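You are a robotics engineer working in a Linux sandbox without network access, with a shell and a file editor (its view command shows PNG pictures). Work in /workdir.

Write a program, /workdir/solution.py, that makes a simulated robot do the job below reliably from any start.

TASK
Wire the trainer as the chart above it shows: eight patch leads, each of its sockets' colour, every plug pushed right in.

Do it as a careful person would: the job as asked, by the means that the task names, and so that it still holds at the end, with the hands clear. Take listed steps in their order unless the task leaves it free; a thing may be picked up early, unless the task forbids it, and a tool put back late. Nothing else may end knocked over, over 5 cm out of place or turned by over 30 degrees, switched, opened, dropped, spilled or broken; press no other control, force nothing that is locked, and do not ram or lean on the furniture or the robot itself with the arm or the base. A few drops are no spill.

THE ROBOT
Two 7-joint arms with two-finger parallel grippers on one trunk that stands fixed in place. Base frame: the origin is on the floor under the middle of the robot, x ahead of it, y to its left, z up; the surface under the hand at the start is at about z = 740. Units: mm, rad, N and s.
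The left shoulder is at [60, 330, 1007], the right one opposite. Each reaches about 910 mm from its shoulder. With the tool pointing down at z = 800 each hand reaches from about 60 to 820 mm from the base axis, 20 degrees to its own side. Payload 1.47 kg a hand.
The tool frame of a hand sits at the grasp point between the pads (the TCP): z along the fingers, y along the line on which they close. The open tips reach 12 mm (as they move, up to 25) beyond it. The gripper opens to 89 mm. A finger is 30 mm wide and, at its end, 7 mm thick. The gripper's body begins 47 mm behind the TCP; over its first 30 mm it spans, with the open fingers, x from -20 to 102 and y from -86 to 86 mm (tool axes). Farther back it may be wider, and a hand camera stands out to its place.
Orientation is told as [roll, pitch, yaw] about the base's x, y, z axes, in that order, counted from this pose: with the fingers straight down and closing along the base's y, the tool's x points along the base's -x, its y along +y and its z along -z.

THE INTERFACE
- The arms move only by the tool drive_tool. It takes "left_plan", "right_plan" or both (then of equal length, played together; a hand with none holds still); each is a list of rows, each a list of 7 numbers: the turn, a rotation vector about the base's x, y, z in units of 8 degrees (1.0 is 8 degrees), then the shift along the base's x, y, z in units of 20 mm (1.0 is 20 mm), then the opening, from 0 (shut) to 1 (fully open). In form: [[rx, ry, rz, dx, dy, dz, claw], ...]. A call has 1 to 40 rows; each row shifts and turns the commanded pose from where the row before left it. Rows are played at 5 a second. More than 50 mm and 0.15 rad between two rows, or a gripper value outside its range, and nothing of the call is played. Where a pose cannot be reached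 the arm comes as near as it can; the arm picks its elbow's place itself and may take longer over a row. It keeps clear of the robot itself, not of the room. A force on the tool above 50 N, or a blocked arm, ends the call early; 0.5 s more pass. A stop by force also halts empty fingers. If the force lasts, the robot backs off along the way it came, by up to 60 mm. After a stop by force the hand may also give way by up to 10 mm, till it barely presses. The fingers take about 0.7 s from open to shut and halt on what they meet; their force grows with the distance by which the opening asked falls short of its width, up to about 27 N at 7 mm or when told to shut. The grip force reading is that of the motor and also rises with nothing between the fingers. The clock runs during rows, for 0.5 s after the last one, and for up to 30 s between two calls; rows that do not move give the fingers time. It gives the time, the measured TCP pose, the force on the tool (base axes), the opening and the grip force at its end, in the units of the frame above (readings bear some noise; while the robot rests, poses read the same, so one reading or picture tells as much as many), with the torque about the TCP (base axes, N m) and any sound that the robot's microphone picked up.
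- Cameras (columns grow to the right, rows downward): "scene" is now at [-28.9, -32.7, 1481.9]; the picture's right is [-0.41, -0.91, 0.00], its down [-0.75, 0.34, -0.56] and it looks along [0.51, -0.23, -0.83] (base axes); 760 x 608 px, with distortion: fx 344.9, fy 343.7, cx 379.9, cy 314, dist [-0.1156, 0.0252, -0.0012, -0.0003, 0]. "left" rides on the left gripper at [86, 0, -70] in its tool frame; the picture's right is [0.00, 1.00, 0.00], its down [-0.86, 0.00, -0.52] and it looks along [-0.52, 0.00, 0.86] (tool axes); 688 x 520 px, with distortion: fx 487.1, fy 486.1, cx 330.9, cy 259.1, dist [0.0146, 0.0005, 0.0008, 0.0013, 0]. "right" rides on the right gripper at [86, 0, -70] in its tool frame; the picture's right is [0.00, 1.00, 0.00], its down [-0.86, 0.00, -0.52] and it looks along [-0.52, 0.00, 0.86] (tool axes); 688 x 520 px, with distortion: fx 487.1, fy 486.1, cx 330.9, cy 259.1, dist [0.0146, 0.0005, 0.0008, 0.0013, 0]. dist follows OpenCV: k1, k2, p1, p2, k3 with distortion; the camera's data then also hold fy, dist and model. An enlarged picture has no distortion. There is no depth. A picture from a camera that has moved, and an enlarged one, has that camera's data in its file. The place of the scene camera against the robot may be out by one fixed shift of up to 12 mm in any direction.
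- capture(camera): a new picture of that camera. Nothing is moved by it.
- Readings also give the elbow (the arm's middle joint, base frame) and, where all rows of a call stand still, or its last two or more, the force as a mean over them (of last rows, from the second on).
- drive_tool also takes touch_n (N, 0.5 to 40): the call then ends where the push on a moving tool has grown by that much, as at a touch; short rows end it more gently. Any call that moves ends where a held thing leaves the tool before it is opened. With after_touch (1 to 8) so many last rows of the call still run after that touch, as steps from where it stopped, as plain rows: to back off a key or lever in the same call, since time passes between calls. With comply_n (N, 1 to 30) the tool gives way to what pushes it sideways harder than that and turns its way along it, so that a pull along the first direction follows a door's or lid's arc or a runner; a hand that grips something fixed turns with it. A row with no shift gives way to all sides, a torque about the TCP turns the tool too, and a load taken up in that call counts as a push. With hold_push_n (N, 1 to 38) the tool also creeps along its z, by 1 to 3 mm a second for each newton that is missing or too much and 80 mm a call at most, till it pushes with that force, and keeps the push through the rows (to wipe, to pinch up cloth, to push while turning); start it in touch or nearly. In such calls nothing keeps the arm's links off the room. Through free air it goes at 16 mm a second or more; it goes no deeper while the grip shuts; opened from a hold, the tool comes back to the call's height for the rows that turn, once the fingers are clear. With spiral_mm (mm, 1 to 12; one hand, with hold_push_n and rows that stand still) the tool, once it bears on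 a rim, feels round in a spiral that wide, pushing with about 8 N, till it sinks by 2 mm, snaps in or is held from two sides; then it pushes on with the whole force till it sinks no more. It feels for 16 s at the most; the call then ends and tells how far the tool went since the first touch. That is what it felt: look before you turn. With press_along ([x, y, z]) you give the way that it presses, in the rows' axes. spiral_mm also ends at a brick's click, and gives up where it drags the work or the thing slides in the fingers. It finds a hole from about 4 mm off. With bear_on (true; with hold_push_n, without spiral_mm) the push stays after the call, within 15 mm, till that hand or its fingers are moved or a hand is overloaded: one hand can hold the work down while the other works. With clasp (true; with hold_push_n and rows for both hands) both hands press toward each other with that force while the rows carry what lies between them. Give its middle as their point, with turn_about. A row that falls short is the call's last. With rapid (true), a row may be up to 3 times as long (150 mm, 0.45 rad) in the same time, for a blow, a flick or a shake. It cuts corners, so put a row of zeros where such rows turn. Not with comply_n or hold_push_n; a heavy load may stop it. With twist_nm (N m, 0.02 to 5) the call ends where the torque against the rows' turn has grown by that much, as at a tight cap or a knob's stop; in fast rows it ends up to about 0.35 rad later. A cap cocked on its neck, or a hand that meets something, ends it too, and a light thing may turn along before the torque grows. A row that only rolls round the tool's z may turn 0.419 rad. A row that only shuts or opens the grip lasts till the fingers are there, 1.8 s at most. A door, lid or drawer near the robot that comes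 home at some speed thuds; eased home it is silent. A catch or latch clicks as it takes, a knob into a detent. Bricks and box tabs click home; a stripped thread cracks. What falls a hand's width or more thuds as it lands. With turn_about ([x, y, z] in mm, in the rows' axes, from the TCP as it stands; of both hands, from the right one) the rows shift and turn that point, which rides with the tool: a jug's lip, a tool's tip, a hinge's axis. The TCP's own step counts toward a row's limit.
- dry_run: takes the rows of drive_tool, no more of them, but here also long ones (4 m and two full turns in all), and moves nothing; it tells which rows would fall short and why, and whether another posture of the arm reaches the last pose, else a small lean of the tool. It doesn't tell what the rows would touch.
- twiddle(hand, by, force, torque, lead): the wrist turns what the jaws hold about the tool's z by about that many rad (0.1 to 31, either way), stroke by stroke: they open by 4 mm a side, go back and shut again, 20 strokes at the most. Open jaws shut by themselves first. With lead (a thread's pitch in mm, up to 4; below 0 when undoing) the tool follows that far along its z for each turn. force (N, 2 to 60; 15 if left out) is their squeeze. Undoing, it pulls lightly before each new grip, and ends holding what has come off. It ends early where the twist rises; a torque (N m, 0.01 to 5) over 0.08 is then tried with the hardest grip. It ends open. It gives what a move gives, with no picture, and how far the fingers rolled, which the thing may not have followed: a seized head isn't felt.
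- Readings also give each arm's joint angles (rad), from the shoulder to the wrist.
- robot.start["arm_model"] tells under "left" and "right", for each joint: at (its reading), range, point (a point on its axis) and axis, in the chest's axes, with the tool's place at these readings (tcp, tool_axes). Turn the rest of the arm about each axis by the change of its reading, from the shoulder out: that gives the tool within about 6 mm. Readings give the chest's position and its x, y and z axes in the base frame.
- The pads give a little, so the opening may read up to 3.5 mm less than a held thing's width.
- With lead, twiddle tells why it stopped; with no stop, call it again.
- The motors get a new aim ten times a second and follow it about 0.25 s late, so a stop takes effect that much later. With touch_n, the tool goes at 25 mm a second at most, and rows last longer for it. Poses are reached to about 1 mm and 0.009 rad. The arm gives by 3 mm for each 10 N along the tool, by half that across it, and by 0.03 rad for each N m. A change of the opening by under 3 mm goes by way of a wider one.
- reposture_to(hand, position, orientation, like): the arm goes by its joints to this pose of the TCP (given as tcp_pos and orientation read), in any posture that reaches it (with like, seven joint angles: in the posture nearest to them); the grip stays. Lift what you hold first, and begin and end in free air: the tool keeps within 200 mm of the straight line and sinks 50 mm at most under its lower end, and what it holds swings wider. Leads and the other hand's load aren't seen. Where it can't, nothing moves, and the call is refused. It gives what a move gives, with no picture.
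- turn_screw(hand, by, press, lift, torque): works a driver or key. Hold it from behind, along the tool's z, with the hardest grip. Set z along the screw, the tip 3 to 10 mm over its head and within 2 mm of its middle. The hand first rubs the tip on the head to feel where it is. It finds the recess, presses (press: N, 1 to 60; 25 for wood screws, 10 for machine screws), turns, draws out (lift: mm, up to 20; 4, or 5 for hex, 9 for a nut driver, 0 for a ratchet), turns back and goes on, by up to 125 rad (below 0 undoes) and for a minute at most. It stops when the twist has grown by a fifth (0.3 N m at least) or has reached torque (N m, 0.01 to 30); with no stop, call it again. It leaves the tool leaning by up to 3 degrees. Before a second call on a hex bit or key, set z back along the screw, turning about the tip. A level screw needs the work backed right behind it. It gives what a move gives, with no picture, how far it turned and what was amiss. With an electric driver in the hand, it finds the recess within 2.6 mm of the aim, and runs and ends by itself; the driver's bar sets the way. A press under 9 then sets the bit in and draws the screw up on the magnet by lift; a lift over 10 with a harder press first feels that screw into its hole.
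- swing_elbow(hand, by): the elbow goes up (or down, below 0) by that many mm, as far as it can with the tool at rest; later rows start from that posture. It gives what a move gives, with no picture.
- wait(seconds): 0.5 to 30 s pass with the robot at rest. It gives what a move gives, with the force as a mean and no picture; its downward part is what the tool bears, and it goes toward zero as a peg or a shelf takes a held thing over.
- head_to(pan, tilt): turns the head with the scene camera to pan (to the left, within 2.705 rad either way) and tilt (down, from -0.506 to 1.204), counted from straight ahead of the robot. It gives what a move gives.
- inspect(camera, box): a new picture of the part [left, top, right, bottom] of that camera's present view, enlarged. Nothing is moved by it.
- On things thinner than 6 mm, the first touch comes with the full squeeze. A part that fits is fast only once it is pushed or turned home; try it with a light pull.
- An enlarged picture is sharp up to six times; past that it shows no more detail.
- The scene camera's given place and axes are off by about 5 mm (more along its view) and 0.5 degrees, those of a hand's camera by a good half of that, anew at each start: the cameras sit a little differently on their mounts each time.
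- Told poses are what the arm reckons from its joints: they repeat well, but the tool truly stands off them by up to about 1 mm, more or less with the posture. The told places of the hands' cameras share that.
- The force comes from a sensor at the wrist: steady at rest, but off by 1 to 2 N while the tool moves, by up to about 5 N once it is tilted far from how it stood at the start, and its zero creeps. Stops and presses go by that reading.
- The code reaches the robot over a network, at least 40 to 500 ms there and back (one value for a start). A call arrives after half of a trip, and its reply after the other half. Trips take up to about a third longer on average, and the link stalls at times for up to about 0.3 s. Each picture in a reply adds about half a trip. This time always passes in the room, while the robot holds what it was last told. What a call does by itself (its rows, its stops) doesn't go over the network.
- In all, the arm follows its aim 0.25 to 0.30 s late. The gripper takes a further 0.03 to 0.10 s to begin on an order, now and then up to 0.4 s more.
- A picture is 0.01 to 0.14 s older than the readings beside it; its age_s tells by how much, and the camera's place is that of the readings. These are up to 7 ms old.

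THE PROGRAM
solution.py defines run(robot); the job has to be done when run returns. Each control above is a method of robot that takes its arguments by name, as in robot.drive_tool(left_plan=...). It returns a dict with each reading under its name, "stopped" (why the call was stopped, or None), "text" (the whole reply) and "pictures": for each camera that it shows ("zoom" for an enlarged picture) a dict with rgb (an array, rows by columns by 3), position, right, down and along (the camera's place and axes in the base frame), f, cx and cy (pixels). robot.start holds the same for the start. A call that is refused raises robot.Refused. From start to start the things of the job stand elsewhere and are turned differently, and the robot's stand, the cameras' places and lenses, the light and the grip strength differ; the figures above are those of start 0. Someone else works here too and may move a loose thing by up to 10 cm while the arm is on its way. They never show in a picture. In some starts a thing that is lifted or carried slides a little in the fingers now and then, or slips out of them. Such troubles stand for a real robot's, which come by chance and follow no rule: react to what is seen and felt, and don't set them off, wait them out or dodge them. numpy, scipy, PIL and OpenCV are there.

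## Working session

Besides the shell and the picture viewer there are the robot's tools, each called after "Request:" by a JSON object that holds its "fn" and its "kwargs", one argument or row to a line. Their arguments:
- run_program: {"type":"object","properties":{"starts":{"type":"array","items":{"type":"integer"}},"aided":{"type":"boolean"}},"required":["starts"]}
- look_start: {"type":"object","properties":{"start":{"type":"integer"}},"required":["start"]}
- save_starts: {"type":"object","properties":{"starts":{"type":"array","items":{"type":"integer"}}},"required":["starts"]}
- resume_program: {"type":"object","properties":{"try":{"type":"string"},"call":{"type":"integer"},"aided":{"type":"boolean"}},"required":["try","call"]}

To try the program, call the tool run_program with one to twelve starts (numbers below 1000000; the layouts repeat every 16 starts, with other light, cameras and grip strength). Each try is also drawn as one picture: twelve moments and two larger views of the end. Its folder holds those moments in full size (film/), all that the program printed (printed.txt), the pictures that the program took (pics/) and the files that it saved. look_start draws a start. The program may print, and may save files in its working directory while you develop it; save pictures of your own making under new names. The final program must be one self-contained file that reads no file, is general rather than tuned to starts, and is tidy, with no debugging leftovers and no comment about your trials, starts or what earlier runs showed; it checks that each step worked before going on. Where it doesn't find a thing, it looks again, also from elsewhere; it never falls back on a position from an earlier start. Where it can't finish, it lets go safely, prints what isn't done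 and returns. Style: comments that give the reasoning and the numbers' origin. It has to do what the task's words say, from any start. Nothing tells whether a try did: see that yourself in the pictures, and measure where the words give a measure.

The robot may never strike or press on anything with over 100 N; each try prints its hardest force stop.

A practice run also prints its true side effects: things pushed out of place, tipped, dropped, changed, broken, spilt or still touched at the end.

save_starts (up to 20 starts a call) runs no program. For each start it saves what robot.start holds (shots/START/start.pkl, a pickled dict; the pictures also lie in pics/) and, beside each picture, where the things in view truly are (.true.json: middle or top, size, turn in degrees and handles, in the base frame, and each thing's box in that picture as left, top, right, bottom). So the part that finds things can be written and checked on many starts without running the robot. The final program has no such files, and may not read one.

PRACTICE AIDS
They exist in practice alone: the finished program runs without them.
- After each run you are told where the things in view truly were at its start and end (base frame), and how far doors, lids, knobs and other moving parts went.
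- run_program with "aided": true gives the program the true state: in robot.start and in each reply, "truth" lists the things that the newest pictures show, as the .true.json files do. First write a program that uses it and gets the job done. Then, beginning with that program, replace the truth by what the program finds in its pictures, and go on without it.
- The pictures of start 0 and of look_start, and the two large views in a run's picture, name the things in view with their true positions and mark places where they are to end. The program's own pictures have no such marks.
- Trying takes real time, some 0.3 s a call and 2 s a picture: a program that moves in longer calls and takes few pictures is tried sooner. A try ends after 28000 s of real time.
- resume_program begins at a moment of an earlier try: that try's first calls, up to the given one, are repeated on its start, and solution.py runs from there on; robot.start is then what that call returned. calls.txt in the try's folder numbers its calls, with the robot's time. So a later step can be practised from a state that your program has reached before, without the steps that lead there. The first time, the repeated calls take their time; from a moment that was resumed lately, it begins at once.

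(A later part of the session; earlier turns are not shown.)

```bash
cd /workdir; ls; wc -l src/*.py; cmp solution.py tmp/final_v9.py && echo same; cat src/60_job.py
```

```text
build.sh
dev
final.sh
pics
runs
shots
solution.py
src
src_v1
src_v2
src_v3
src_v4
src_v5
src_v6
src_v7
src_v7b
src_v8
src_v9
start0
tmp
     8 src/00_head.py
   119 src/10_geometry.py
   138 src/20_arm.py
   143 src/30_camera.py
   141 src/40_trainer.py
   312 src/45_plugs.py
   307 src/50_rig.py
   289 src/55_plans.py
  1085 src/60_job.py
  2542 total
same
# How a lead is handled on the way to its first socket: the arm's plan, the poses that lift the lead,
# carry it over and lay its free plug down, and that plug as it is to lie.
Laying = namedtuple("Laying", "cost plan lift over lay free")


class Lead:
    """One line of the chart."""

    def __init__(self, upper, lower, colour):
        self.upper, self.lower, self.colour = upper, lower, colour
        # Once finished, it hangs in a loop over these lower sockets, and a plug put in there
        # afterwards would pinch its cord. So it waits for them with one plug on the bench.
        self.span = set(range(min(lower, upper + 8), max(lower, upper + 8) + 1))
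        self.free = None        # its plug on the bench, as last seen or as it was laid
        self.setbacks = 0
        self.laid_after = 0     # how many of them came before it was last laid


class Job:
    """Each lead is lifted by one plug, which goes into the lower socket; on the way there its other
    plug is laid in front of the trainer, from where it is later taken to the upper socket. So one
    hand is enough for a lead, and the two take turns."""

    def __init__(self, robot):
        self.rig = Rig(robot)
        self.litter = Litter()
        self.colours, self.leads = [None] * 16, []
        self.plugged = set()        # sockets that have their plug
        self.begun = []             # leads in the order in which they were laid out
        self.failed = []            # (plug as it lay, grip) of each try to take one that failed
        self.missed = []            # ways into sockets that failed
        self.tried = []             # places to which plugs have been moved
        self.grip, self.held = USUAL, None      # the last grip, and its plug in the tool's axes
        self.near = {}              # hand: the bench frame as its camera last saw it from close by
        self.left_in = None         # the way in on which a plug has just been lost with its pin in the socket

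    @property
    def bench(self):
        return self.rig.bench

    def report(self, news):
        print("%4.0f s  %s." % (self.rig.now["clock"], news))

    def anchor(self, lead):
        """The socket of a lead that has just one plug in, else None."""
        ends = self.plugged & {lead.upper, lead.lower}
        return ends.pop() if len(ends) == 1 else None

    def waiting(self, colour=None):
        return [lead for lead in self.begun if self.anchor(lead) is not None and colour in (None, lead.colour)]

    def owned(self, plug):
        return any(plug.matches(lead.free) for lead in self.waiting())

    def set_plugged(self, sockets):
        """A cord arcs out of its plug, and a finished lead's loop stands about 85 mm off the face."""
        self.plugged = sockets
        spheres = [(SOCKETS[s] + 60 * FACE_N, 40) for s in sockets] + [
            ((SOCKETS[lead.upper] + SOCKETS[lead.lower]) / 2 + [-85, 0, 25], 60)
            for lead in self.leads if {lead.upper, lead.lower} <= sockets]
        self.rig.cords = np.array([[*self.bench.point(centre), radius] for centre, radius in spheres]).reshape(-1, 4)

    # ---- finding the trainer and reading the chart ----

    def wide_views(self):
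        """Pictures in which to seek the trainer, from more and more places."""
        rig = self.rig
        view = View(rig.robot.start["pictures"]["scene"])
        middle = [*view.size * 0.25, *view.size * 0.75]
        yield view
        yield rig.zoom(middle)
        for hand in HANDS:
            yield rig.look(hand)
        for hand in HANDS:
            # The hands start high over the bench, and may be what hides it.
            rig.drive(hand, [shifted(rig.pose(hand), [-30, 130 * SIDE[hand], 20])])
            yield rig.look(hand)
        yield rig.zoom(middle)
        for tilt in (0.9, 0.6):
            for pan in (0.0, 0.45, -0.45, 0.9, -0.9):
                rig.call("head_to", pan=pan, tilt=tilt)
                yield rig.zoom(middle)

    def note_colours(self, view, bench):
        self.colours = [new or old for old, new in zip(self.colours, socket_colours(view, bench))]

    def find_bench(self):
        """Find the trainer roughly, then to a millimetre with a hand's camera."""
        rig = self.rig
        rough = next((b for b in (find_trainer(v, BENCH_Z) for v in self.wide_views()) if b), None)
        if rough is None:
            raise Setback("the trainer isn't in sight")
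        rig.bench = Bench([*rough.origin[:2], BENCH_Z], rough.yaw)
        first = HANDS[int(rough.origin[1] < 0)]
        for (distance, aside), hand in itertools.product(((420, 30), (470, 70)), (first, OTHER[first])):
            self.begin(hand)
            view = rig.look_at(hand, self.bench.point([-60, aside * SIDE[hand], 50]), distance, (30, 15, 45), 40)
            bench = view and find_trainer(view, BENCH_Z)
            if bench:
                self.note_colours(view, bench)
                rig.bench = refit_bench(bench, [(view, ring_pixels(view, bench, self.colours))])
                self.litter.note(view, self.bench, ())
                DEV_log("bench", self.bench.origin, np.degrees(self.bench.yaw))  # DEV
                return
        raise Setback("no hand's camera could make out the sockets")

    def scene_view(self, corners):
        """An enlarged picture of these bench-frame points, with the head turned to them."""
        rig, corners = self.rig, self.bench.point(corners)
        way = corners.mean(0) - View(rig.robot.start["pictures"]["scene"]).eye
        rig.call("head_to", pan=float(np.arctan2(way[1], way[0])),
                 tilt=float(min(1.2, np.arctan2(-way[2], np.hypot(*way[:2])))))
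        view = View(rig.picture("scene"))
        uv = view.project(corners)
        return rig.zoom([*np.maximum(uv.min(0) - 8, 0), *np.minimum(uv.max(0) + 8, view.size)])

    def learn_chart(self):
        for hand in HANDS:
            self.park(hand)
        corners = [(x, y, z) for x, z in ((BOX_FRONT, 20), (BENCH_BACK, 440)) for y in (-CHART_SIDE, CHART_SIDE)]
        for hand in (None,) + HANDS:
            if hand is None:
                view = self.scene_view(corners)
                # The scene camera's place is too uncertain to go by the bench frame of the hands.
                bench = find_trainer(view, BENCH_Z) or self.bench
            else:
                self.begin(hand)
                view = self.rig.look_at(hand, self.bench.point(CHART_FOOT + 90 * CHART_UP), 500, (60, 50, 70))
                bench = self.bench
            if view:
                self.note_colours(view, bench)
                self.leads = [Lead(upper, lower, self.colours[lower]) for upper, lower in read_chart(view, bench, self.colours)]
                if self.leads:
                    return
        raise Setback("the chart can't be read")

    # ---- taking turns ----

    def park(self, hand):
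        """Put a hand high up at its own side, out of the other one's way and out of the picture."""
        if hand not in self.rig.parked and self.rig.reach(hand, [
                ((self.bench.point([x, y * SIDE[hand], 350]), TOOL_DOWN), (560 - y) / 80 + abs(x + 150) / 150)
                for x in (-60, -150, -260) for y in (560, 490, 420)]):
            self.rig.parked.add(hand)

    def begin(self, hand):
        self.park(OTHER[hand])
        self.rig.parked.discard(hand)

    def hands(self, y=0.0):
        """The hands, the better one first for work at this y of the bench frame: near the middle
        that which is out, else that of the side."""
        return sorted(HANDS, key=lambda hand: 200 * (hand in self.rig.parked) - y * SIDE[hand])

    def go(self, hand, poses, speed=150.0, **options):
        """Drive through the poses, and make sure that the tool got there."""
        rig = self.rig
        if not rig.drive(hand, poses, speed, **options):
            raise Setback("the %s hand was stopped: %s" % (hand, rig.now["stopped"]))
        position, axes = rig.pose(hand)
        if np.linalg.norm(position - poses[-1][0]) > 6 or angle_between(axes, poses[-1][1]) > 0.06:
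            raise Setback("the %s hand fell short of its pose" % hand)

    def holding(self, hand):
        """A plug's 13 mm read as about 12 between the pads."""
        return self.rig.claw[hand] == 0 and self.rig.width(hand) > 9

    def check_hold(self, hand):
        if not self.holding(hand):
            raise Setback("the %s plug slipped out of the fingers" % self.held.colour)

    # ---- plugs on the bench ----

    def survey(self, spot, distance=440, **options):
        """Look at a part of the bench. Returns the picture and the plugs that lie there."""
        view = None
        for hand in self.hands(spot[1]):
            if view is None:
                self.begin(hand)
                view = self.rig.look_at(hand, self.bench.point([*spot, 0]), distance, **options)
        found = self.litter.note(view, self.bench, self.plugged) if view else []
        DEV_log("survey", np.round(spot), " ".join("%s(%d,%d) %.2f c%d/%d" % (p.colour[0], *self.bench.local(p.face)[:2], p.outline, *crowding(p)) for p in found))  # DEV
        return view, found

    def hand_room(self, pose):
        """How far the gripper's body and camera stay from the plugs that are in, and their cords' first stretch."""
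        centres, radii = map(np.array, zip(*Arm.HAND_BALLS[:-2]))
        plugs = self.bench.point(SOCKETS[list(self.plugged), None] + np.outer([20, 40, 60], FACE_N)).reshape(-1, 1, 3)
        return (np.linalg.norm(pose[0] + centres @ pose[1].T - plugs, axis=2) - radii).min(initial=np.inf)

    def failures(self, plug, grip=None):
        """How often it has failed to take a plug as it lies now, by this grip or by any."""
        return sum(plug.matches(other, 8) and (grip is None or grip[:3] == tried[:3]) for other, tried in self.failed)

    def grips(self, plug, kinds=USUAL_GRIPS):
        """The grips of these kinds that have room round a lying plug, as (cost, grip), best first."""
        slants, twists, behinds = kinds
        found = []
        for slant, twist in itertools.product(slants, twists):
            options = []
            for behind, opening in itertools.product(behinds, (OPEN, NARROW)):
                grip = Grip(slant, twist, behind)
                # Turned by a degree, the 30 mm of a pad need 0.6 mm more room for the plug.
                grip = grip._replace(opening=opening + 0.6 * abs(skew(grip)))
                cords, high = crowding(plug, grip)
                if high < 8 and bite(grip) > 9 and not self.failures(plug, grip):
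                    options.append((cords / 12 + (opening < OPEN) / 2 + abs(slant - slants[0]) / 30 + abs(skew(grip)) / 12
                                    + (twist > 90) + 2 * askew(grip) + abs(behind - GRIP_BEHIND) / 25
                                    + self.under_loops(plug.at(behind)), grip))
            found += sorted(options)[:1]
        return sorted(o for o in found if o[0] < 7 or kinds is ANY_GRIPS)

    def under_loops(self, point):
        """A cost for fingers that come down where the loops of finished leads may hang over the bench."""
        x, y, _ = self.bench.local(point)
        near = any({lead.upper, lead.lower} <= self.plugged and abs(y - SOCKETS[[lead.upper, lead.lower], 1].mean()) < 90
                   for lead in self.leads)
        return near * np.clip((x + 170) / 20, 0, 2.5)

    def plan_taking(self, hand, plug, grip, onward=()):
        """A plan from over a lying plug, round it, and on through further poses."""
        grasp = grasp_pose(plug, self.bench, grip)
        if min(self.hand_room(shifted(grasp, height * UP)) for height in (0, 35, 70)) < 12:
            return Plan.none(hand)
        return self.rig.plan(hand, [*self.descent(grasp), shifted(grasp, 75 * UP), grasp, *onward])

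    def descent(self, grasp):
        """The poses from the end of free travel to the hover. Near plugged cords that travel ends higher,
        since a finger could hook a loop on its way."""
        hover, cords = hover_pose(grasp), self.rig.cords
        near = (np.linalg.norm(cords[:, :3] - hover[0], axis=1) - cords[:, 3]).min(initial=np.inf) < 50
        return [shifted(hover, 70 * UP), hover] if near else [hover]

    def look_closely(self, hand, plug):
        """A lying plug as seen from just over it. Its own cord may stand up between it and the camera;
        a step to the side then uncovers it."""
        rig, hover, sightings = self.rig, self.rig.aim[hand], []
        for aside in (0, 14, -14):
            if aside:
                self.go(hand, [shifted(hover, aside * hover[1][:, 1] + 10 * UP)], 80)
            view = rig.look(hand)
            sightings += [p for p in lying_plugs(view, self.bench, self.plugged, [plug.colour]) if p.matches(plug)]
            DEV_log("close look", [((p.face - plug.face)[:2].round(1).tolist(), round(p.outline, 2)) for p in sightings])  # DEV
            if any(p.outline > 0.6 for p in sightings):
                break
        if not sightings and coloured(view, plug, [plug.colour]) < 0.9:
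            raise Setback("the %s plug isn't where it was" % plug.colour)
        return max(sightings, key=lambda p: p.outline, default=plug)

    def take(self, plug, grip, plan, cord=False):
        """Pick up a lying plug, or a stretch of cord, till it is clear of the bench."""
        rig, hand = self.rig, plan.hand
        self.begin(hand)
        self.failed.append((plug, grip))
        DEV_log("take", hand, plug.colour, self.bench.local(plug.face), plug.pin, grip, crowding(plug, grip), plan.cost)  # DEV
        if abs(rig.claw[hand] * FULL_OPEN - grip.opening) > 1:
            rig.grip(hand, grip.opening)
        if not rig.travel(hand, plan.first, plan.costs):
            raise Setback("no way to the %s plug" % plug.colour)
        for hover in self.descent(grasp_pose(plug, self.bench, grip))[1:]:
            self.go(hand, [hover], 25, touch_n=5.0)
        plug = plug if cord else self.look_closely(hand, plug)
        grasp = grasp_pose(plug, self.bench, grip)
        # Straight down, so that the camera doesn't shove the plug along by its cord, and by feel,
        # since a finger may get into a hanging loop.
        self.go(hand, [shifted(grasp, 75 * UP)], 110)
        if not rig.drive(hand, [shifted(grasp, 8 * UP)], 25, touch_n=4.0) and rig.pose(hand)[0][2] - grasp[0][2] > 9:
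            raise Setback("the fingers came down on something")
        self.close_on(hand, plug, grip, cord)
        self.failed.pop()

    def touch_down(self, hand, plug, grip, blind):
        """From just over the bench: feel for it, with the fingers round a plug. Returns their pose and the
< truncated lines 307-863 >
...ays_in(lead.lower), self.ways_in(lead.upper)
        for found in self.loose_plugs(lead):
            choice = self.choose_laying(lead, found, ways, seconds)
            if choice:
                break
            if self.bring_out(found, lambda place: any(self.plan_lead(lead, place, way, seconds) for way in ways)):
                raise Setback("a lead had to be moved first")
        else:
            raise Setback("no %s lead could be taken" % lead.colour)
        plug, grip, way, laying = choice
        DEV_log("lay", self.bench.local(plug.face), round(laying.cost, 1), self.bench.local(laying.free.face), laying.free.pin, "heading", laying.lay[0][1] @ usual_hold(None).pin)  # DEV
        self.take(plug, grip, laying.plan)
        self.carry(way.hand, plug, laying.lift)
        self.litter = self.litter.without(self.bench, plug)
        self.lay_and_insert(lead, way, laying)

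    def lay_and_insert(self, lead, way, laying):
        """With a lead hanging from the hand: lay its free plug down, and put the held one in."""
        lead.free, lead.laid_after = laying.free, lead.setbacks
        self.begun = [other for other in self.begun if other is not lead] + [lead]
        self.go(way.hand, laying.over, 150, gently=True)
        self.go(way.hand, laying.lay, 110)
        self.check_hold(way.hand)
        self.litter.add(self.bench, laying.free)
        self.rig.swivel(way.plan, laying.free.at(PLUG_LEN))
        self.insert(way)
        # Before anything else is laid beside it, it is noted where the free plug came to lie.
        if self.next_lead() is not lead:
            self.find_free_plug(lead)

    # ---- a lead's second end ----

    def find_free_plug(self, lead):
        """Note where the free plug of a lead with one plug in lies. False if it isn't found.

        Other plugs of its colour may lie near it. It is one that wasn't known as a loose lead's, to
        which the cord can be traced from the socket, and near where it should be. Waiting leads of the
        same colour claim their own plugs by the same signs. Doubts count as mm off that place: 150 is
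        the most for a sure plug, and 300 for any."""
        bench, loose = self.bench, [p for p in self.litter.plugs if not self.owned(p)]

        def doubts(owner, view, found):
            seated = seated_plug(bench, self.anchor(owner), lead.colour)
            return [min(150, np.linalg.norm(p.face - owner.free.face)) + 100 * (1 - p.outline) + 4 * min(misfit, 25)
                    + any(p.matches(q) for q in loose) * (60 if misfit < 25 else 1000)
                    + 1000 * (np.linalg.norm(p.at(PLUG_LEN) - seated.at(PLUG_LEN)) > CORD_LEN + 10)
                    for p, misfit in zip(found, cord_misfits(view, seated, found))]

        # The fingers hide what lies beyond the middle of a picture, so that is aimed at the socket's row.
        x, y = SOCKETS[self.anchor(lead), 0] - 50, SOCKETS[self.anchor(lead), 1]
        middle = (y + bench.local(lead.free.face)[1]) / 2
        best = (300, None)
        for spot, distance, tilts in (((x, middle), 370, (10, 25)), ((x, middle), 440, (30, 15)),
                                      ((x, y + 90), 470, (10, 25)), ((x, y - 90), 470, (10, 25))):
            view, found = self.survey(spot, distance, tilts=tilts)
            found = [p for p in found if p.colour == lead.colour and p.outline > 0.5]
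            if found:
                owners = self.waiting(lead.colour)
                table = np.array([doubts(owner, view, found) for owner in owners])
                table = np.where(table < [[300 if owner is lead else 150] for owner in owners], table, 300)
                DEV_log("free plug doubts", [o.lower for o in owners], table.round().tolist())  # DEV
                for i, j in zip(*linear_sum_assignment(table)):
                    DEV_log("free plug", owners[i].lower, bench.local(found[j].face), found[j].pin, "expected", bench.local(owners[i].free.face), owners[i].free.pin)  # DEV
                    if table[i, j] < 150:
                        owners[i].free = found[j]
                    if owners[i] is lead and table[i, j] < best[0]:
                        best = (table[i, j], found[j])
            # A doubtful plug is accepted only when all pictures have shown no better one.
            if best[0] < 150:
                break
        lead.free = best[1] or lead.free
        return best[1] is not None

    def tail(self, socket):
        return seated_plug(self.bench, socket).at(PLUG_LEN)

    def carrying_poses(self, plug, way):
        return [shifted(grasp_pose(plug, self.bench), 40 * UP), hanging_pose(self.bench, way.ready(plug), plug.pin, READY)]

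    def plan_carrying(self, plug, way, anchor):
        """A plan for taking the free plug of the lead in socket `anchor` to another socket."""
        if camera_room(self.bench, plug, anchor) < 12:
            return Plan.none(way.hand)
        plan = self.plan_taking(way.hand, plug, USUAL, self.carrying_poses(plug, way))
        return self.rig.link(plan, way.plan, self.tail(anchor))

    def take_as_it_lies(self, plug, ways, anchor):
        """Take a free plug by the usual grip. Returns it and its way in, or None if there is no room for that."""
        best = (np.inf, None)
        options = [(cost + way.cost / 2 + (way.hand in self.rig.parked) / 2, grip, way)
                   for cost, grip in self.grips(plug) for way in ways if cost < 4 and not self.failures(plug)]
        for cost, grip, way in sorted(options, key=lambda o: o[0]):
            plan = self.plan_carrying(plug, way, anchor) if cost < best[0] - 0.5 else Plan.none(way.hand)
            if plan.cost < 9 and cost + plan.cost / 2 < best[0]:
                best = (cost + plan.cost / 2, (grip, way, plan))
        if best[1]:
            grip, way, plan = best[1]
            self.take(plug, grip, plan)
            return plug, way
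        return None

    def take_by_berth(self, lead, ways, berths):
        """Take a free plug by a steep grip, and change to the usual one at a berth. Returns the plug as it lay
        there and its way in, or None if there is no way."""
        rig, plug, anchor = self.rig, lead.free, self.anchor(lead)
        for way in sorted(ways, key=lambda way: way.cost + (way.hand in rig.parked)):
            for place, grip, poses, plan in self.moves(plug, berths, lambda place: self.plan_carrying(
                    place, way, anchor).cost < 6, [way.hand], to_change=True):
                onward = [grasp_pose(place, self.bench), *self.carrying_poses(place, way)]
                plan = rig.link(rig.extend(plan, onward), way.plan, self.tail(anchor))
                if plan.cost < 9:
                    DEV_log("berth", plug.colour, self.bench.local(plug.face), plug.pin, "to", self.bench.local(place.face), place.pin, tuple(grip), plan.cost)  # DEV
                    self.tried.append(place)
                    self.take(plug, grip, plan)
                    self.carry(way.hand, plug, poses)
                    self.litter, lead.free = self.litter.without(self.bench, plug, 0), place
                    self.change_grip(way.hand, place)
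                    return place, way
        return None

    def lay_again(self, lead, seconds):
        """The last resort where a free plug can't be taken: pull the other one out, lift the lead by it and lay
        it anew. The free plug may lie on the trainer, so it is lifted 130 mm higher than from the bench.
        Returns False if there is no way to do that."""
        rig, bench, anchor = self.rig, self.bench, self.anchor(lead)
        litter, below = self.litter.without(bench, lead.free, 0), bench.point([-150, SOCKETS[anchor, 1], 0])
        for way, heading in itertools.product(self.ways_in(anchor), HEADINGS):
            level, top = (hanging_pose(bench, below, way.heading(heading), height) for height in (READY, HANG + 130))
            laying = self.plan_laying(lead, rig.plan(way.hand, [level, top]), [top], way, seconds, litter)
            if laying:
                plan = rig.link(self.plan_unplugging(way), laying.plan, below)
                if plan.cost < 9:
                    DEV_log("lay again", way.hand, way.azimuth, round(plan.cost, 1), round(laying.cost, 1), bench.local(laying.free.face), laying.free.pin)  # DEV
                    self.unplug(way, plan)
                    rig.swivel(laying.plan, below)
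                    self.go(way.hand, laying.lift, 25, touch_n=6.0)
                    self.litter = litter
                    self.lay_and_insert(lead, way, laying)
                    return True
        return False

    def second_end(self, lead):
        anchor, bench = self.anchor(lead), self.bench
        found = self.find_free_plug(lead)
        plug, ways = lead.free, self.ways_in(lead.upper + lead.lower - anchor)
        rest = self.litter.without(bench, plug, 0)
        berths = self.berths(lead, rest)
        lying = found and bench.local(plug.at(BODY_LEN / 2))[0] > BENCH_FRONT      # else it hangs over the edge
        taken = lying and (self.take_as_it_lies(plug, ways, anchor) or self.take_by_berth(lead, ways, berths))
        if not taken:
            if lead.setbacks > lead.laid_after + 4 and self.lay_again(lead, ways):
                return
            place = lying and self.move_plug(plug, berths, lambda place: any(
                self.plan_carrying(place, way, anchor).cost < 6 for way in ways))
            # A plug that isn't in sight most likely hangs over the bench's edge. Held by its cord,
            # a plug can be laid only near its socket, and the cord then springs it 20 mm further out.
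            near = plug.face if found else bench.point([BENCH_FRONT - 120, SOCKETS[anchor, 1], 0])
            place = place or self.pull_cord(seated_plug(bench, anchor, lead.colour), near, self.berths(lead, rest, (30, 55), -195))
            if place:
                self.litter, lead.free = rest, place
            else:
                lead.setbacks += 2      # nothing has changed, so there is little hope in looking again
            raise Setback("the free %s plug couldn't be taken as it lay" % lead.colour)
        plug, way = taken
        poses = self.carrying_poses(plug, way)
        if cord_overhead(self.rig.look(way.hand)):
            # As the hand turns, the cord would hook on to the camera and pull its other plug out. Drawn nearly
            # straight, it slips off sideways; and the turn is made by feel.
            pull = (plug.at(PLUG_LEN) - self.tail(anchor)) * [1, 1, 0]
            taut = shifted(self.rig.aim[way.hand], (CORD_LEN - 40) * unit(pull) - pull)
            poses = [taut, shifted(taut, 100 * UP), poses[-1], way.entry()]
            DEV_log("cord overhead", pull)  # DEV
        self.carry(way.hand, plug, poses)
        self.litter = rest
        self.rig.swivel(way.plan, self.tail(anchor))
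        self.insert(way)

    # ---- the whole job ----

    def agenda(self):
        """The leads that wait with one plug in, the last laid first, and the others in the order of their lower
        sockets: the two middle ones, then the right half outward and the left. So each hand comes in over
        empty sockets."""
        todo = [lead for lead in self.leads if not {lead.upper, lead.lower} <= self.plugged and lead.setbacks < PATIENCE]
        waiting = [lead for lead in reversed(self.waiting()) if lead in todo]
        return waiting, sorted((lead for lead in todo if lead not in waiting), key=lambda lead: LOWER_ORDER.index(lead.lower))

    def next_lead(self):
        """A lead is finished as soon as its loop will cover no empty socket and no other lead lies on it."""
        waiting, fresh = self.agenda()
        ready = [lead for lead in waiting[:1] if not any(other.lower in lead.span for other in fresh)]
        return (ready + fresh + [None])[0]

    def get_clear(self, lead):
        """After a setback: put down what is held, and take the fingers out of the leads."""
        rig = self.rig
        for hand in set(HANDS) - rig.parked:
            if self.holding(hand):
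                self.attempt(self.set_aside, hand, lead, tidy=False)
            # A plug that has slipped may still hang from the fingers by its cord.
            if rig.claw[hand] == 0 and rig.width(hand) > 1:
                self.attempt(self.let_go, hand, lead, tidy=False)
            if rig.claw[hand] == 0:
                rig.grip(hand, RELEASE)
            if self.bench and self.bench.gap(rig.pose(hand)[0]) < 130:
                self.withdraw(hand)

    def withdraw(self, hand):
        """Draw the fingers back along themselves and lift them, by feel, since one may be in a loop of cord.
        Where that holds them, they try again a little to each side."""
        rig, pose = self.rig, self.rig.aim[hand]
        for aside in (0, 30, -30):
            start = shifted(pose, aside * pose[1][:, 1] + abs(aside) / 2 * UP)
            back = shifted(start, -70 * pose[1][:, 2] + 10 * UP)
            if rig.drive(hand, [start, back, shifted(back, 40 * UP)], 125, touch_n=5.0):
                break

    def attempt(self, step, *args, tidy=True):
        """Do a step. False after a setback, or any other error: the hands must get clear either way."""
        try:
            step(*args)
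            return True
        except Exception as setback:
            DEV_log("SETBACK", setback if isinstance(setback, Setback) else "BUG " + __import__("traceback").format_exc())  # DEV
            self.report("Setback: %s" % setback)
            if tidy:
                self.attempt(self.get_clear, *(args or [None]), tidy=False)
            return False

    def wire(self):
        while self.next_lead():
            lead = self.next_lead()
            DEV_log("=== lead", lead.upper, lead.lower, self.anchor(lead))  # DEV
            lead.setbacks += not self.attempt(self.first_end if self.anchor(lead) is None else self.second_end, lead)
            while self.left_in and lead.setbacks < PATIENCE:
                lead.setbacks += not self.attempt(self.insert_again, lead)
            self.left_in = None
            DEV_shot(self)  # DEV
            # A plug that is pulled out pops.
            if "pop" in self.rig.sounds or not self.next_lead():
                self.attempt(self.check_sockets)

    def run(self):
        if all(any(self.attempt(step) for _ in range(3)) for step in (self.find_bench, self.learn_chart)):
            # The right hand works first, and may lay a plug on the left: see what lies there.
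            self.attempt(self.survey, (-80, 230), tidy=False)
            self.wire()
        for hand in HANDS if self.bench else ():
            any(self.attempt(self.park, hand, tidy=False) for _ in range(2))
        DEV_shot(self)  # DEV
        empty = sorted(set(range(16)) - self.plugged)
        self.report("Not done: no plug in the " + ", ".join(map(socket_name, empty)) if empty else "All eight leads are in")


def run(robot):
    Job(robot).run()
```

```bash
cd /workdir; sed -n 305,600p src/60_job.py
```

```text
        grasp, grip = self.touch_down(hand, plug, grip, blind=cord or grip.twist != 0 or grip.slant > 90)
        rig.grip(hand, 0)
        # On a plug's cone they would close further, and on a plug and a cord less far.
        if not (1 < rig.width(hand) < 5.5 if cord else 11.2 < rig.width(hand) < 14):
            rig.grip(hand, grip.opening)
            raise Setback("the fingers didn't close on the %s lead alone" % plug.colour)
        self.grip, self.held, rig.trail = grip, usual_hold(plug.colour, grip), []
        DEV_log("closed", round(grip.behind, 1), rig.width(hand))  # DEV
        self.go(hand, [shifted(grasp, 25 * UP)], 80)
        if not cord:
            self.check_hold(hand)

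    def put_down(self, hand, grasp):
        """Lower the held plug from just over this pose, let it go and back off."""
        rig = self.rig
        rig.drive(hand, [shifted(grasp, -3 * UP)], 20, touch_n=2.0)
        rig.grip(hand, min(OPEN, self.grip.opening))
        self.go(hand, [shifted(rig.aim[hand], 60 * UP), hover_pose(grasp)], 120)

    def change_grip(self, hand, place):
        """The hand leans as for the usual grip, just over the place, and holds the plug pin up. Set its tail
        down and loosen the fingers, so that it drops flat between them; then take it anew. They stay close
        round it meanwhile, since a cord with a kink would spring it round."""
        self.rig.drive(hand, [shifted(grasp_pose(place, self.bench), -5 * UP)], 15, touch_n=2.0)
        DEV_log("change grip", self.rig.pose(hand)[0] - grasp_pose(place, self.bench)[0])  # DEV
        self.rig.grip(hand, CAGE)
        self.close_on(hand, place, USUAL)

    def carry(self, hand, plug, poses):
        """Carry a plug that has just been taken, and feel for its cord. If that is caught, or plugged
        in after all, the plug is put back. A lead weighs next to nothing, and a socket holds 10 N."""
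        rig, passed = self.rig, [self.rig.aim[hand], *poses]
        try:
            self.go(hand, poses, 125, touch_n=6.0)
        except Setback:
            if self.holding(hand):
                self.failed += [(plug, self.grip)] * 2
                leg = np.argmin([min(np.linalg.norm(p[0] - rig.aim[hand][0]) + 100 * angle_between(p[1], rig.aim[hand][1])
                                     for p in line_of_poses(a, b, 3)) for a, b in zip(passed, passed[1:])])
                self.go(hand, passed[leg::-1], 80, touch_n=15.0)
                self.put_down(hand, shifted(passed[0], -25 * UP))
            raise
        self.check_hold(hand)

    def lanes(self, lead, way, litter):
        """Where a lead's free plug may be laid while the other goes this way into its socket, as (cost, plug),
        best first: on bare bench in front of the trainer and along it, pointing away from the socket."""
        bench, socket, room, same, options = self.bench, way.socket, litter.room(), litter.room([lead.colour]), {}
        kin = np.array([other.free.face for other in self.waiting(lead.colour) if other is not lead]).reshape(-1, 3)
        plugs = np.array([p.at(GRIP_BEHIND) for p in litter.plugs]).reshape(-1, 3)
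        # A lead that has to wait lies farthest out, and on no other lead.
        waits = bool(lead.span - self.plugged - {socket})
        for x, toward, lean, far in itertools.product(range(-210, -149, 15), (1, -1), (0, 15), (70, 100, 130, 160)):
            pin = turn(UP, toward * lean) @ [0, toward, 0]
            tail = np.array([x, SOCKETS[socket, 1] + toward * far, BODY_R])
            plug = Plug(lead.colour, bench.point(tail + PLUG_LEN * pin), bench.way(pin))
            body, dragged = (litter.index(bench, plug.at(np.arange(a, b, 8))) for a, b in ((-16, 70), (-PIN_LEN - DRAG, -16)))
            line = lead_line(bench, socket, plug)
            on_others = max(0, 15 - room[litter.index(bench, line)].min()) / 10 + (nearest(plugs, line) < 25).sum()
            cost = (max(0, 42 - room[body].min()) / 5 + max(0, 20 - room[dragged].min()) / 12
                    # It lands up to 35 mm off along the lane and 20 across. The fingers can stand on a cord, but not on a plug.
                    + np.maximum(0, 45 - nearest(plugs, plug.at(np.arange(-16, 55, 10)))).sum() / 14
                    + max(0, 60 - same[body].min()) / 30 + np.maximum(0, 100 - nearest(kin, plug.face[None])).sum() / 25
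                    + max(0, 60 - self.hand_room(grasp_pose(plug, bench))) / 15
                    + max(0, BENCH_FRONT + 50 - (tail + (PLUG_LEN + PIN_LEN + DRAG) * pin)[0]) / 12
                    # At 205 mm from tail to tail the cord has too little slack to curl up behind the plug.
                    + abs(np.linalg.norm(tail - SOCKETS[socket] - PLUG_LEN * FACE_N) - 205) / 22
                    + self.under_loops(plug.at(GRIP_BEHIND))
                    + 0.8 * (far < 160)     # it may land 25 mm nearer, where the camera has no room
                    + 2.0 * (toward * way.azimuth < 0)      # laid away from the hand's side, the cord gets a coil
                    + 1.5 * (waits and toward * SOCKETS[socket, 1] < 0)     # the other side is needed for its own leads
                    + (abs(x + 200) / 40 + 1.6 * on_others if waits else abs(x + 175) / 60 + 0.4 * on_others))
            options.setdefault((toward, far, x < -170), []).append((cost, plug))
        # Of lanes that are much the same to the arm, only the best is kept.
        return sorted((min(alike, key=lambda o: o[0]) for alike in options.values()), key=lambda o: o[0])

    def berths(self, lead, litter, fars=(115, 130, 145, 160, 175), outmost=-225):
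        """Where a lead's free plug may be set down by hand, as (cost, plug): much as in a lane, but it needs
        no more room than the fingers do. Leaning out, it would bring the camera down on its cord."""
        bench, room, socket, options = self.bench, litter.room(), self.anchor(lead), {}
        socket = lead.lower if socket is None else socket
        # A cord with a coil in it is shorter, and draws the plug back.
        best_stretch = 200 - 10 * min(lead.setbacks, 3)
        for x, toward, lean, far in itertools.product(range(outmost, -149, 15), (1, -1), (0, 15, 30), fars):
            pin = turn(UP, toward * lean) @ [0, toward, 0]
            tail = np.array([x, SOCKETS[socket, 1] + toward * far, BODY_R])
            plug = Plug(lead.colour, bench.point(tail + PLUG_LEN * pin), bench.way(pin))
            stretch, edge = np.linalg.norm(tail - SOCKETS[socket] - PLUG_LEN * FACE_N), bench.local(plug.face)[0] - BENCH_FRONT
            if stretch < 225 and edge > 25:
                cost = (max(0, 30 - room[litter.index(bench, plug.at(np.arange(-16, 50, 6)))].min()) / 3
                        + max(0, 50 - self.hand_room(grasp_pose(plug, bench))) / 12 + self.under_loops(plug.at(GRIP_BEHIND))
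                        + np.clip(45 - camera_room(bench, plug, socket), 0, 30) / 20
                        + min(abs(stretch - best_stretch), 50) / 20 + max(0, 60 - edge) / 20 + (lean / 20) ** 2)
                options.setdefault((toward, far < 140, x < -175, lean), []).append((cost, plug))
        return [min(alike, key=lambda o: o[0]) for alike in options.values()]

    def places(self, plug):
        """Where a loose plug may be moved to, as (cost, plug): beside or in front of the trainer,
        clear of other leads and pointing toward the middle."""
        bench, room, found = self.bench, self.litter.room(), []
        for x, y, swing in itertools.product(range(-190, -60, 30), range(-375, 400, 30), (0, -20, 20, -45, 45, -90, 90, 135, -135, 180)):
            place = Plug(plug.colour, bench.point([x, y, BODY_R]), turn(UP, swing) @ plug.pin)
            away = np.linalg.norm(place.face - plug.face)
            if (x < -125 or abs(y) > 230) and 80 < away < 400 and bench.local(place.at(PLUG_LEN))[0] > BENCH_FRONT + 40:
                clear = room[self.litter.index(bench, place.at(np.arange(-10, 50, 10)))].min()
                found.append((away / 120 + max(0, 40 - clear) / 5 + 2 * (1 + bench.way([0, np.sign(y), 0]) @ place.pin), place))
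        return found

    def least_turned(self, places, pin):
        """The places in order for a plug that now points along `pin`. Those that it has been laid at
        before, to no avail, come last."""
        return [p for _, p in sorted(places, key=lambda o: o[0] + abs(np.radians(swing(self.bench, pin, o[1].pin)))
                                     + 3 * sum(o[1].matches(p, 40) for p in self.tried))]

    def moves(self, plug, places, usable, hands, to_change=False):
        """Ways to take a plug by any grip that reaches it, and bring it to one of the places at which
        usable(place) holds: (place, grip, poses, plan), the better ones first."""
        grips = [grip for _, grip in self.grips(plug, STEEP_GRIPS if to_change else ANY_GRIPS)
                 if self.failures(plug) < 5 and not (to_change and askew(grip))]
        takes = [take for hand in hands for take in itertools.islice(
            ((hand, grip) for grip in grips if self.plan_taking(hand, plug, grip).cost < 7), 4)]
        places = filter(usable, self.least_turned(places, plug.pin)[:24]) if takes else ()
        for place, (hand, grip) in ((p, t) for p in itertools.islice(places, 5) for t in takes):
            poses = moving_poses(self.bench, plug, grip, place, USUAL if to_change else squared(grip))
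            plan = self.plan_taking(hand, plug, grip, poses)
            if plan.cost < 7:
                yield place, grip, poses, plan

    def move_plug(self, plug, places, usable):
        """Lay a plug at the best of the usable places. Returns it as it was laid, or None if there is no way."""
        for place, grip, poses, plan in self.moves(plug, places, usable, self.hands(self.bench.local(plug.face)[1])):
            DEV_log("move plug", plug.colour, self.bench.local(plug.face), "to", self.bench.local(place.face), place.pin, tuple(grip), plan.cost)  # DEV
            self.tried.append(place)
            self.take(plug, grip, plan)
            self.carry(plan.hand, plug, poses)
            self.put_down(plan.hand, shifted(poses[-1], -16 * UP))
            return place
        return None

    def pull_cord(self, end, near, places):
        """Where a plug can't be gripped or isn't in sight: pinch the cord that runs on from the plug
        `end`, near a point, lift it and lay it along one of the places. Returns that place, or None."""
        rig, bench = self.rig, self.bench
        spot = np.maximum(bench.local((near + end.face) / 2)[:2], [-80, -np.inf])
        view = self.survey(spot)[0]
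        stretches = bare_cords(view, bench, self.plugged, end.colour, near) if view else []
        at_edge = [s for s in stretches if max(bench.local([s.face, near])[:, 0]) < BENCH_FRONT + 35]
        if not (at_edge if bench.local(near)[0] < BENCH_FRONT else stretches):
            return None
        tails = [Plug(end.colour, s.at(-way * PLUG_LEN), way * s.pin) for s in stretches for way in (1, -1)]
        misfits = np.reshape(cord_misfits(view, end, tails, 0), (-1, 2)).min(1)
        DEV_log("stretches", [(bench.local(s.face)[:2].round().tolist(), round(float(m), 1)) for s, m in zip(stretches, misfits)])  # DEV
        stretches = [s for s, misfit in zip(stretches, misfits) if misfit < min(misfits.min() + 5, 30)] or at_edge
        # Upright fingers pinch best. Leaning ones do it with their corner, 12 mm from their middle.
        pinches = sorted(((k / 2 + abs(slant - 90) / 15 + abs(twist) / 25, stretch.turned(twist + flip, 0),
                           Grip(slant, 0, 12 * np.sign(slant - 90)))
                          for k, stretch in enumerate(stretches[:6]) for slant in (90, 75, 105, 60, 120)
                          for twist in (0, -25, 25, -50, 50) for flip in (0, 180) if slant != 90 or abs(twist) < 50),
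                         key=lambda o: o[0])
        for hand, (_, stretch, grip) in itertools.product(self.hands(spot[1]), pinches):
            if self.failures(stretch) or self.plan_taking(hand, stretch, grip).cost > 7:
                continue
            grasp, length = grasp_pose(stretch, bench, grip), min(np.linalg.norm(stretch.face - near) + 30, 150)
            for place in self.least_turned(places, near - stretch.face)[:6]:
                # The plug hangs, touches down with its pin and falls over as the hand draws back.
                onward = [shifted(grasp, (point - stretch.face) * [1, 1, 0] + height * UP) for point, height in (
                    (stretch.face, 60), (place.at(-PIN_LEN), length + 15), (place.at(length - PIN_LEN), 30))]
                plan = self.plan_taking(hand, stretch, grip, onward)
                if plan.cost < 7:
                    DEV_log("pull cord", end.colour, bench.local(stretch.face), "to", bench.local(place.face), place.pin, tuple(grip), plan.cost)  # DEV
                    self.tried.append(place)
                    self.take(stretch, grip, plan, cord=True)
                    rig.drive(hand, onward, 125, touch_n=4.0)
                    rig.grip(hand, OPEN)
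                    return place
        return None

    def set_aside(self, hand, lead):
        """Lay the held plug on the bench, in front of the trainer. Where the hand can't swivel there,
        it first goes back the way it came."""
        rig, pose = self.rig, self.rig.pose(hand)
        rise = READY - self.bench.local(pose[0])[2]
        if rise > 20:
            self.go(hand, [shifted(pose, rise * UP)], 25, touch_n=6.0)
        while not self.lay_flat(hand, lead):
            if not rig.trail or not rig.approach(hand, rig.trail.pop()):
                raise Setback("the %s hand can't lay its plug flat" % hand)

    def lay_flat(self, hand, lead):
        """Swivel to over the best berth, above the loops, and put the plug down there. False if there is no way."""
        rig, pose, anchor = self.rig, self.rig.pose(hand), self.anchor(lead)
        for place in self.least_turned(self.berths(lead, self.litter), pose[1] @ self.held.pin + 2 * pose[1][:, 2]):
            target = grasp_pose(place, self.bench, squared(self.grip))
            plan = rig.plan(hand, [shifted(target, 175 * UP), shifted(target, 16 * UP)])
            # A lead that has no plug in is just drawn along.
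            root = (pose[0] + target[0]) / 2 if anchor is None else self.tail(anchor)
            if plan.cost < 9 and np.isfinite(rig.swivel_costs(rig.joints(hand)[None], plan, root)).any():
                lead.free = place
                rig.swivel(plan, root)
                self.go(hand, [shifted(target, 16 * UP)], 25, touch_n=6.0)
                self.put_down(hand, target)
                return True
        return False

    def let_go(self, hand, lead):
        """Where the hand can't lay its plug flat, it lets go of the lead in front of the trainer, as low as it gets."""
        rig, bench = self.rig, self.bench
        x, _, z = bench.local(rig.pose(hand)[0])
        if z > 70:
            rig.drive(hand, [shifted(rig.aim[hand], bench.way([min(0, -170 - x), 0, max(0, 180 - z)]))], 25, touch_n=6.0)
            rig.drive(hand, [shifted(rig.aim[hand], (30 - bench.local(rig.aim[hand][0])[2]) * UP)], 25, touch_n=3.0)
            lead.free = Plug(lead.colour, rig.pose(hand)[0], rig.pose(hand)[1] @ self.held.pin)
        rig.grip(hand, OPEN)

    # ---- sockets ----

    def way_in(self, socket, hand):
        """The best way for a hand into a socket, between the plugs already there, or None. It comes
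        to the lower row from the side, and to the upper one from half above."""
        held, options = usual_hold(None), []
        for azimuth in (90, 80, 70, 55, 47, 40, 33, 25, 15, 0, -20, -38, -55, -70, -80):
            way = WayIn(self.bench, hand, socket, azimuth * SIDE[hand])
            fingers, body = way.room(self.plugged - {socket}), self.hand_room(way.pose(held, -PIN_LEN))
            misses = sum((w.socket, w.hand) == (socket, hand) and abs(w.azimuth - way.azimuth) < 12 for w in self.missed)
            if fingers > (2.5 if socket < 8 else -1):
                way.cost = (abs(abs(azimuth) - (35 if socket < 8 else 80)) / 20 + 3 * (azimuth < 0) + misses
                            + max(0, 8 - fingers) / 4 + max(0, 12 - body) / 3)
                options.append(way)
        best = None
        for way in sorted(options, key=lambda w: w.cost):
            if way.cost < (best.cost if best else 12):
                way.plan = self.rig.plan(hand, [way.entry(), *way.in_and_out(held)], keep=30)
                way.cost += way.plan.cost
                best = way if way.cost < (best.cost if best else 12) else best
        DEV_log("way in", socket, hand, best and (round(best.cost, 1), best.azimuth))  # DEV
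        return best

    def ways_in(self, socket):
        ways = [way for way in (self.way_in(socket, hand) for hand in HANDS) if way]
        if not ways:
            raise Setback("neither hand can get at the %s" % socket_name(socket))
        return sorted(ways, key=lambda way: way.cost)

    def line_up(self, way):
        """From the standoff, measure the socket and how the plug sits in the fingers."""
        rig, hand, held, hole = self.rig, way.hand, None, None
        bench, likely = self.near.get(hand, self.bench), usual_hold(self.held.colour, self.grip)
        free = [s for s in range(16) if s not in self.plugged and np.linalg.norm(SOCKETS[s] - SOCKETS[way.socket]) < 130]
        # The lead's own cord may hide the socket; a step to the side uncovers it.
        for aside in (0, 13, -13):
            self.go(hand, [way.standoff(self.held, aside)], 80)
            self.check_hold(hand)
            view = rig.look(hand)
            held = held or gripped_plug(view, rig.pose(hand), likely)
            rings = ring_pixels(view, bench, self.colours, free)
            if rings:
                bench = self.near[hand] = refit_bench(bench, [(view, rings)], free_yaw=False)
            if way.socket in rings:
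                hole = view.on_plane(rings[way.socket], bench.point(SOCKETS[way.socket]), way.out)[0]
            way.hole = bench.point(SOCKETS[way.socket]) if hole is None else hole
            DEV_log("rings", list(rings), "bench", bench.origin - self.bench.origin, "hole", way.hole - bench.point(SOCKETS[way.socket]))  # DEV
            if held and hole is not None:
                break
        good = held and abs(slant_of(held) - SLANT) < 15
        misses = sum(other.socket == way.socket for other in self.missed)
        # Where the plug can't be made out it most likely sits badly; only the next time is it the light.
        if not good and not misses:
            raise Setback("the %s plug sits badly in the fingers" % likely.colour)
        # A cord that hides an upper socket from all sides has curled across it, and would be pinched under the plug.
        if hole is None and way.socket < 8 and misses < 3:
            raise Setback("a cord lies across the %s" % socket_name(way.socket))
        self.held = held if good else likely

    def tip(self, way):
        """The held pin's tip from the socket's mouth: how deep in, how far back, how far aside."""
        position, axes = self.rig.pose(way.hand)
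        return np.array([-way.out, way.back, way.aside]) @ (position + axes @ self.held.at(-PIN_LEN) - way.hole)

    def feel(self, way, hop, clear=9.0):
        """Advance the pin at an offset from the socket till it bears. Returns how deep it got.
        A pin that misses stops dead at the face; one that is in slides on with 2 to 3 N."""
        self.go(way.hand, [way.pose(self.held, clear, *hop)], 60)
        before = self.tip(way)  # DEV
        self.rig.drive(way.hand, [way.pose(self.held, -9, *hop)], 9, touch_n=6.0)
        DEV_log("probe", hop, "from", before, "to", self.tip(way), "F", np.array([-way.out, way.back, way.aside]) @ self.rig.force(way.hand))  # DEV
        self.check_hold(way.hand)
        return self.tip(way)[0]

    def gauge(self, way):
        """The camera can't tell how far the plug stands out of the fingers, but a touch on the socket's ring does."""
        further = float(np.clip(-0.5 - self.feel(way, (6, 0), 15), -10, 10))
        self.grip = self.grip._replace(behind=self.grip.behind + further)
        self.held = Plug(self.held.colour, self.held.at(-further), self.held.pin)
        DEV_log("gauged", round(further, 1), round(self.grip.behind, 1))  # DEV
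        self.go(way.hand, [way.pose(self.held, 9, 6, 0)], 40)
```

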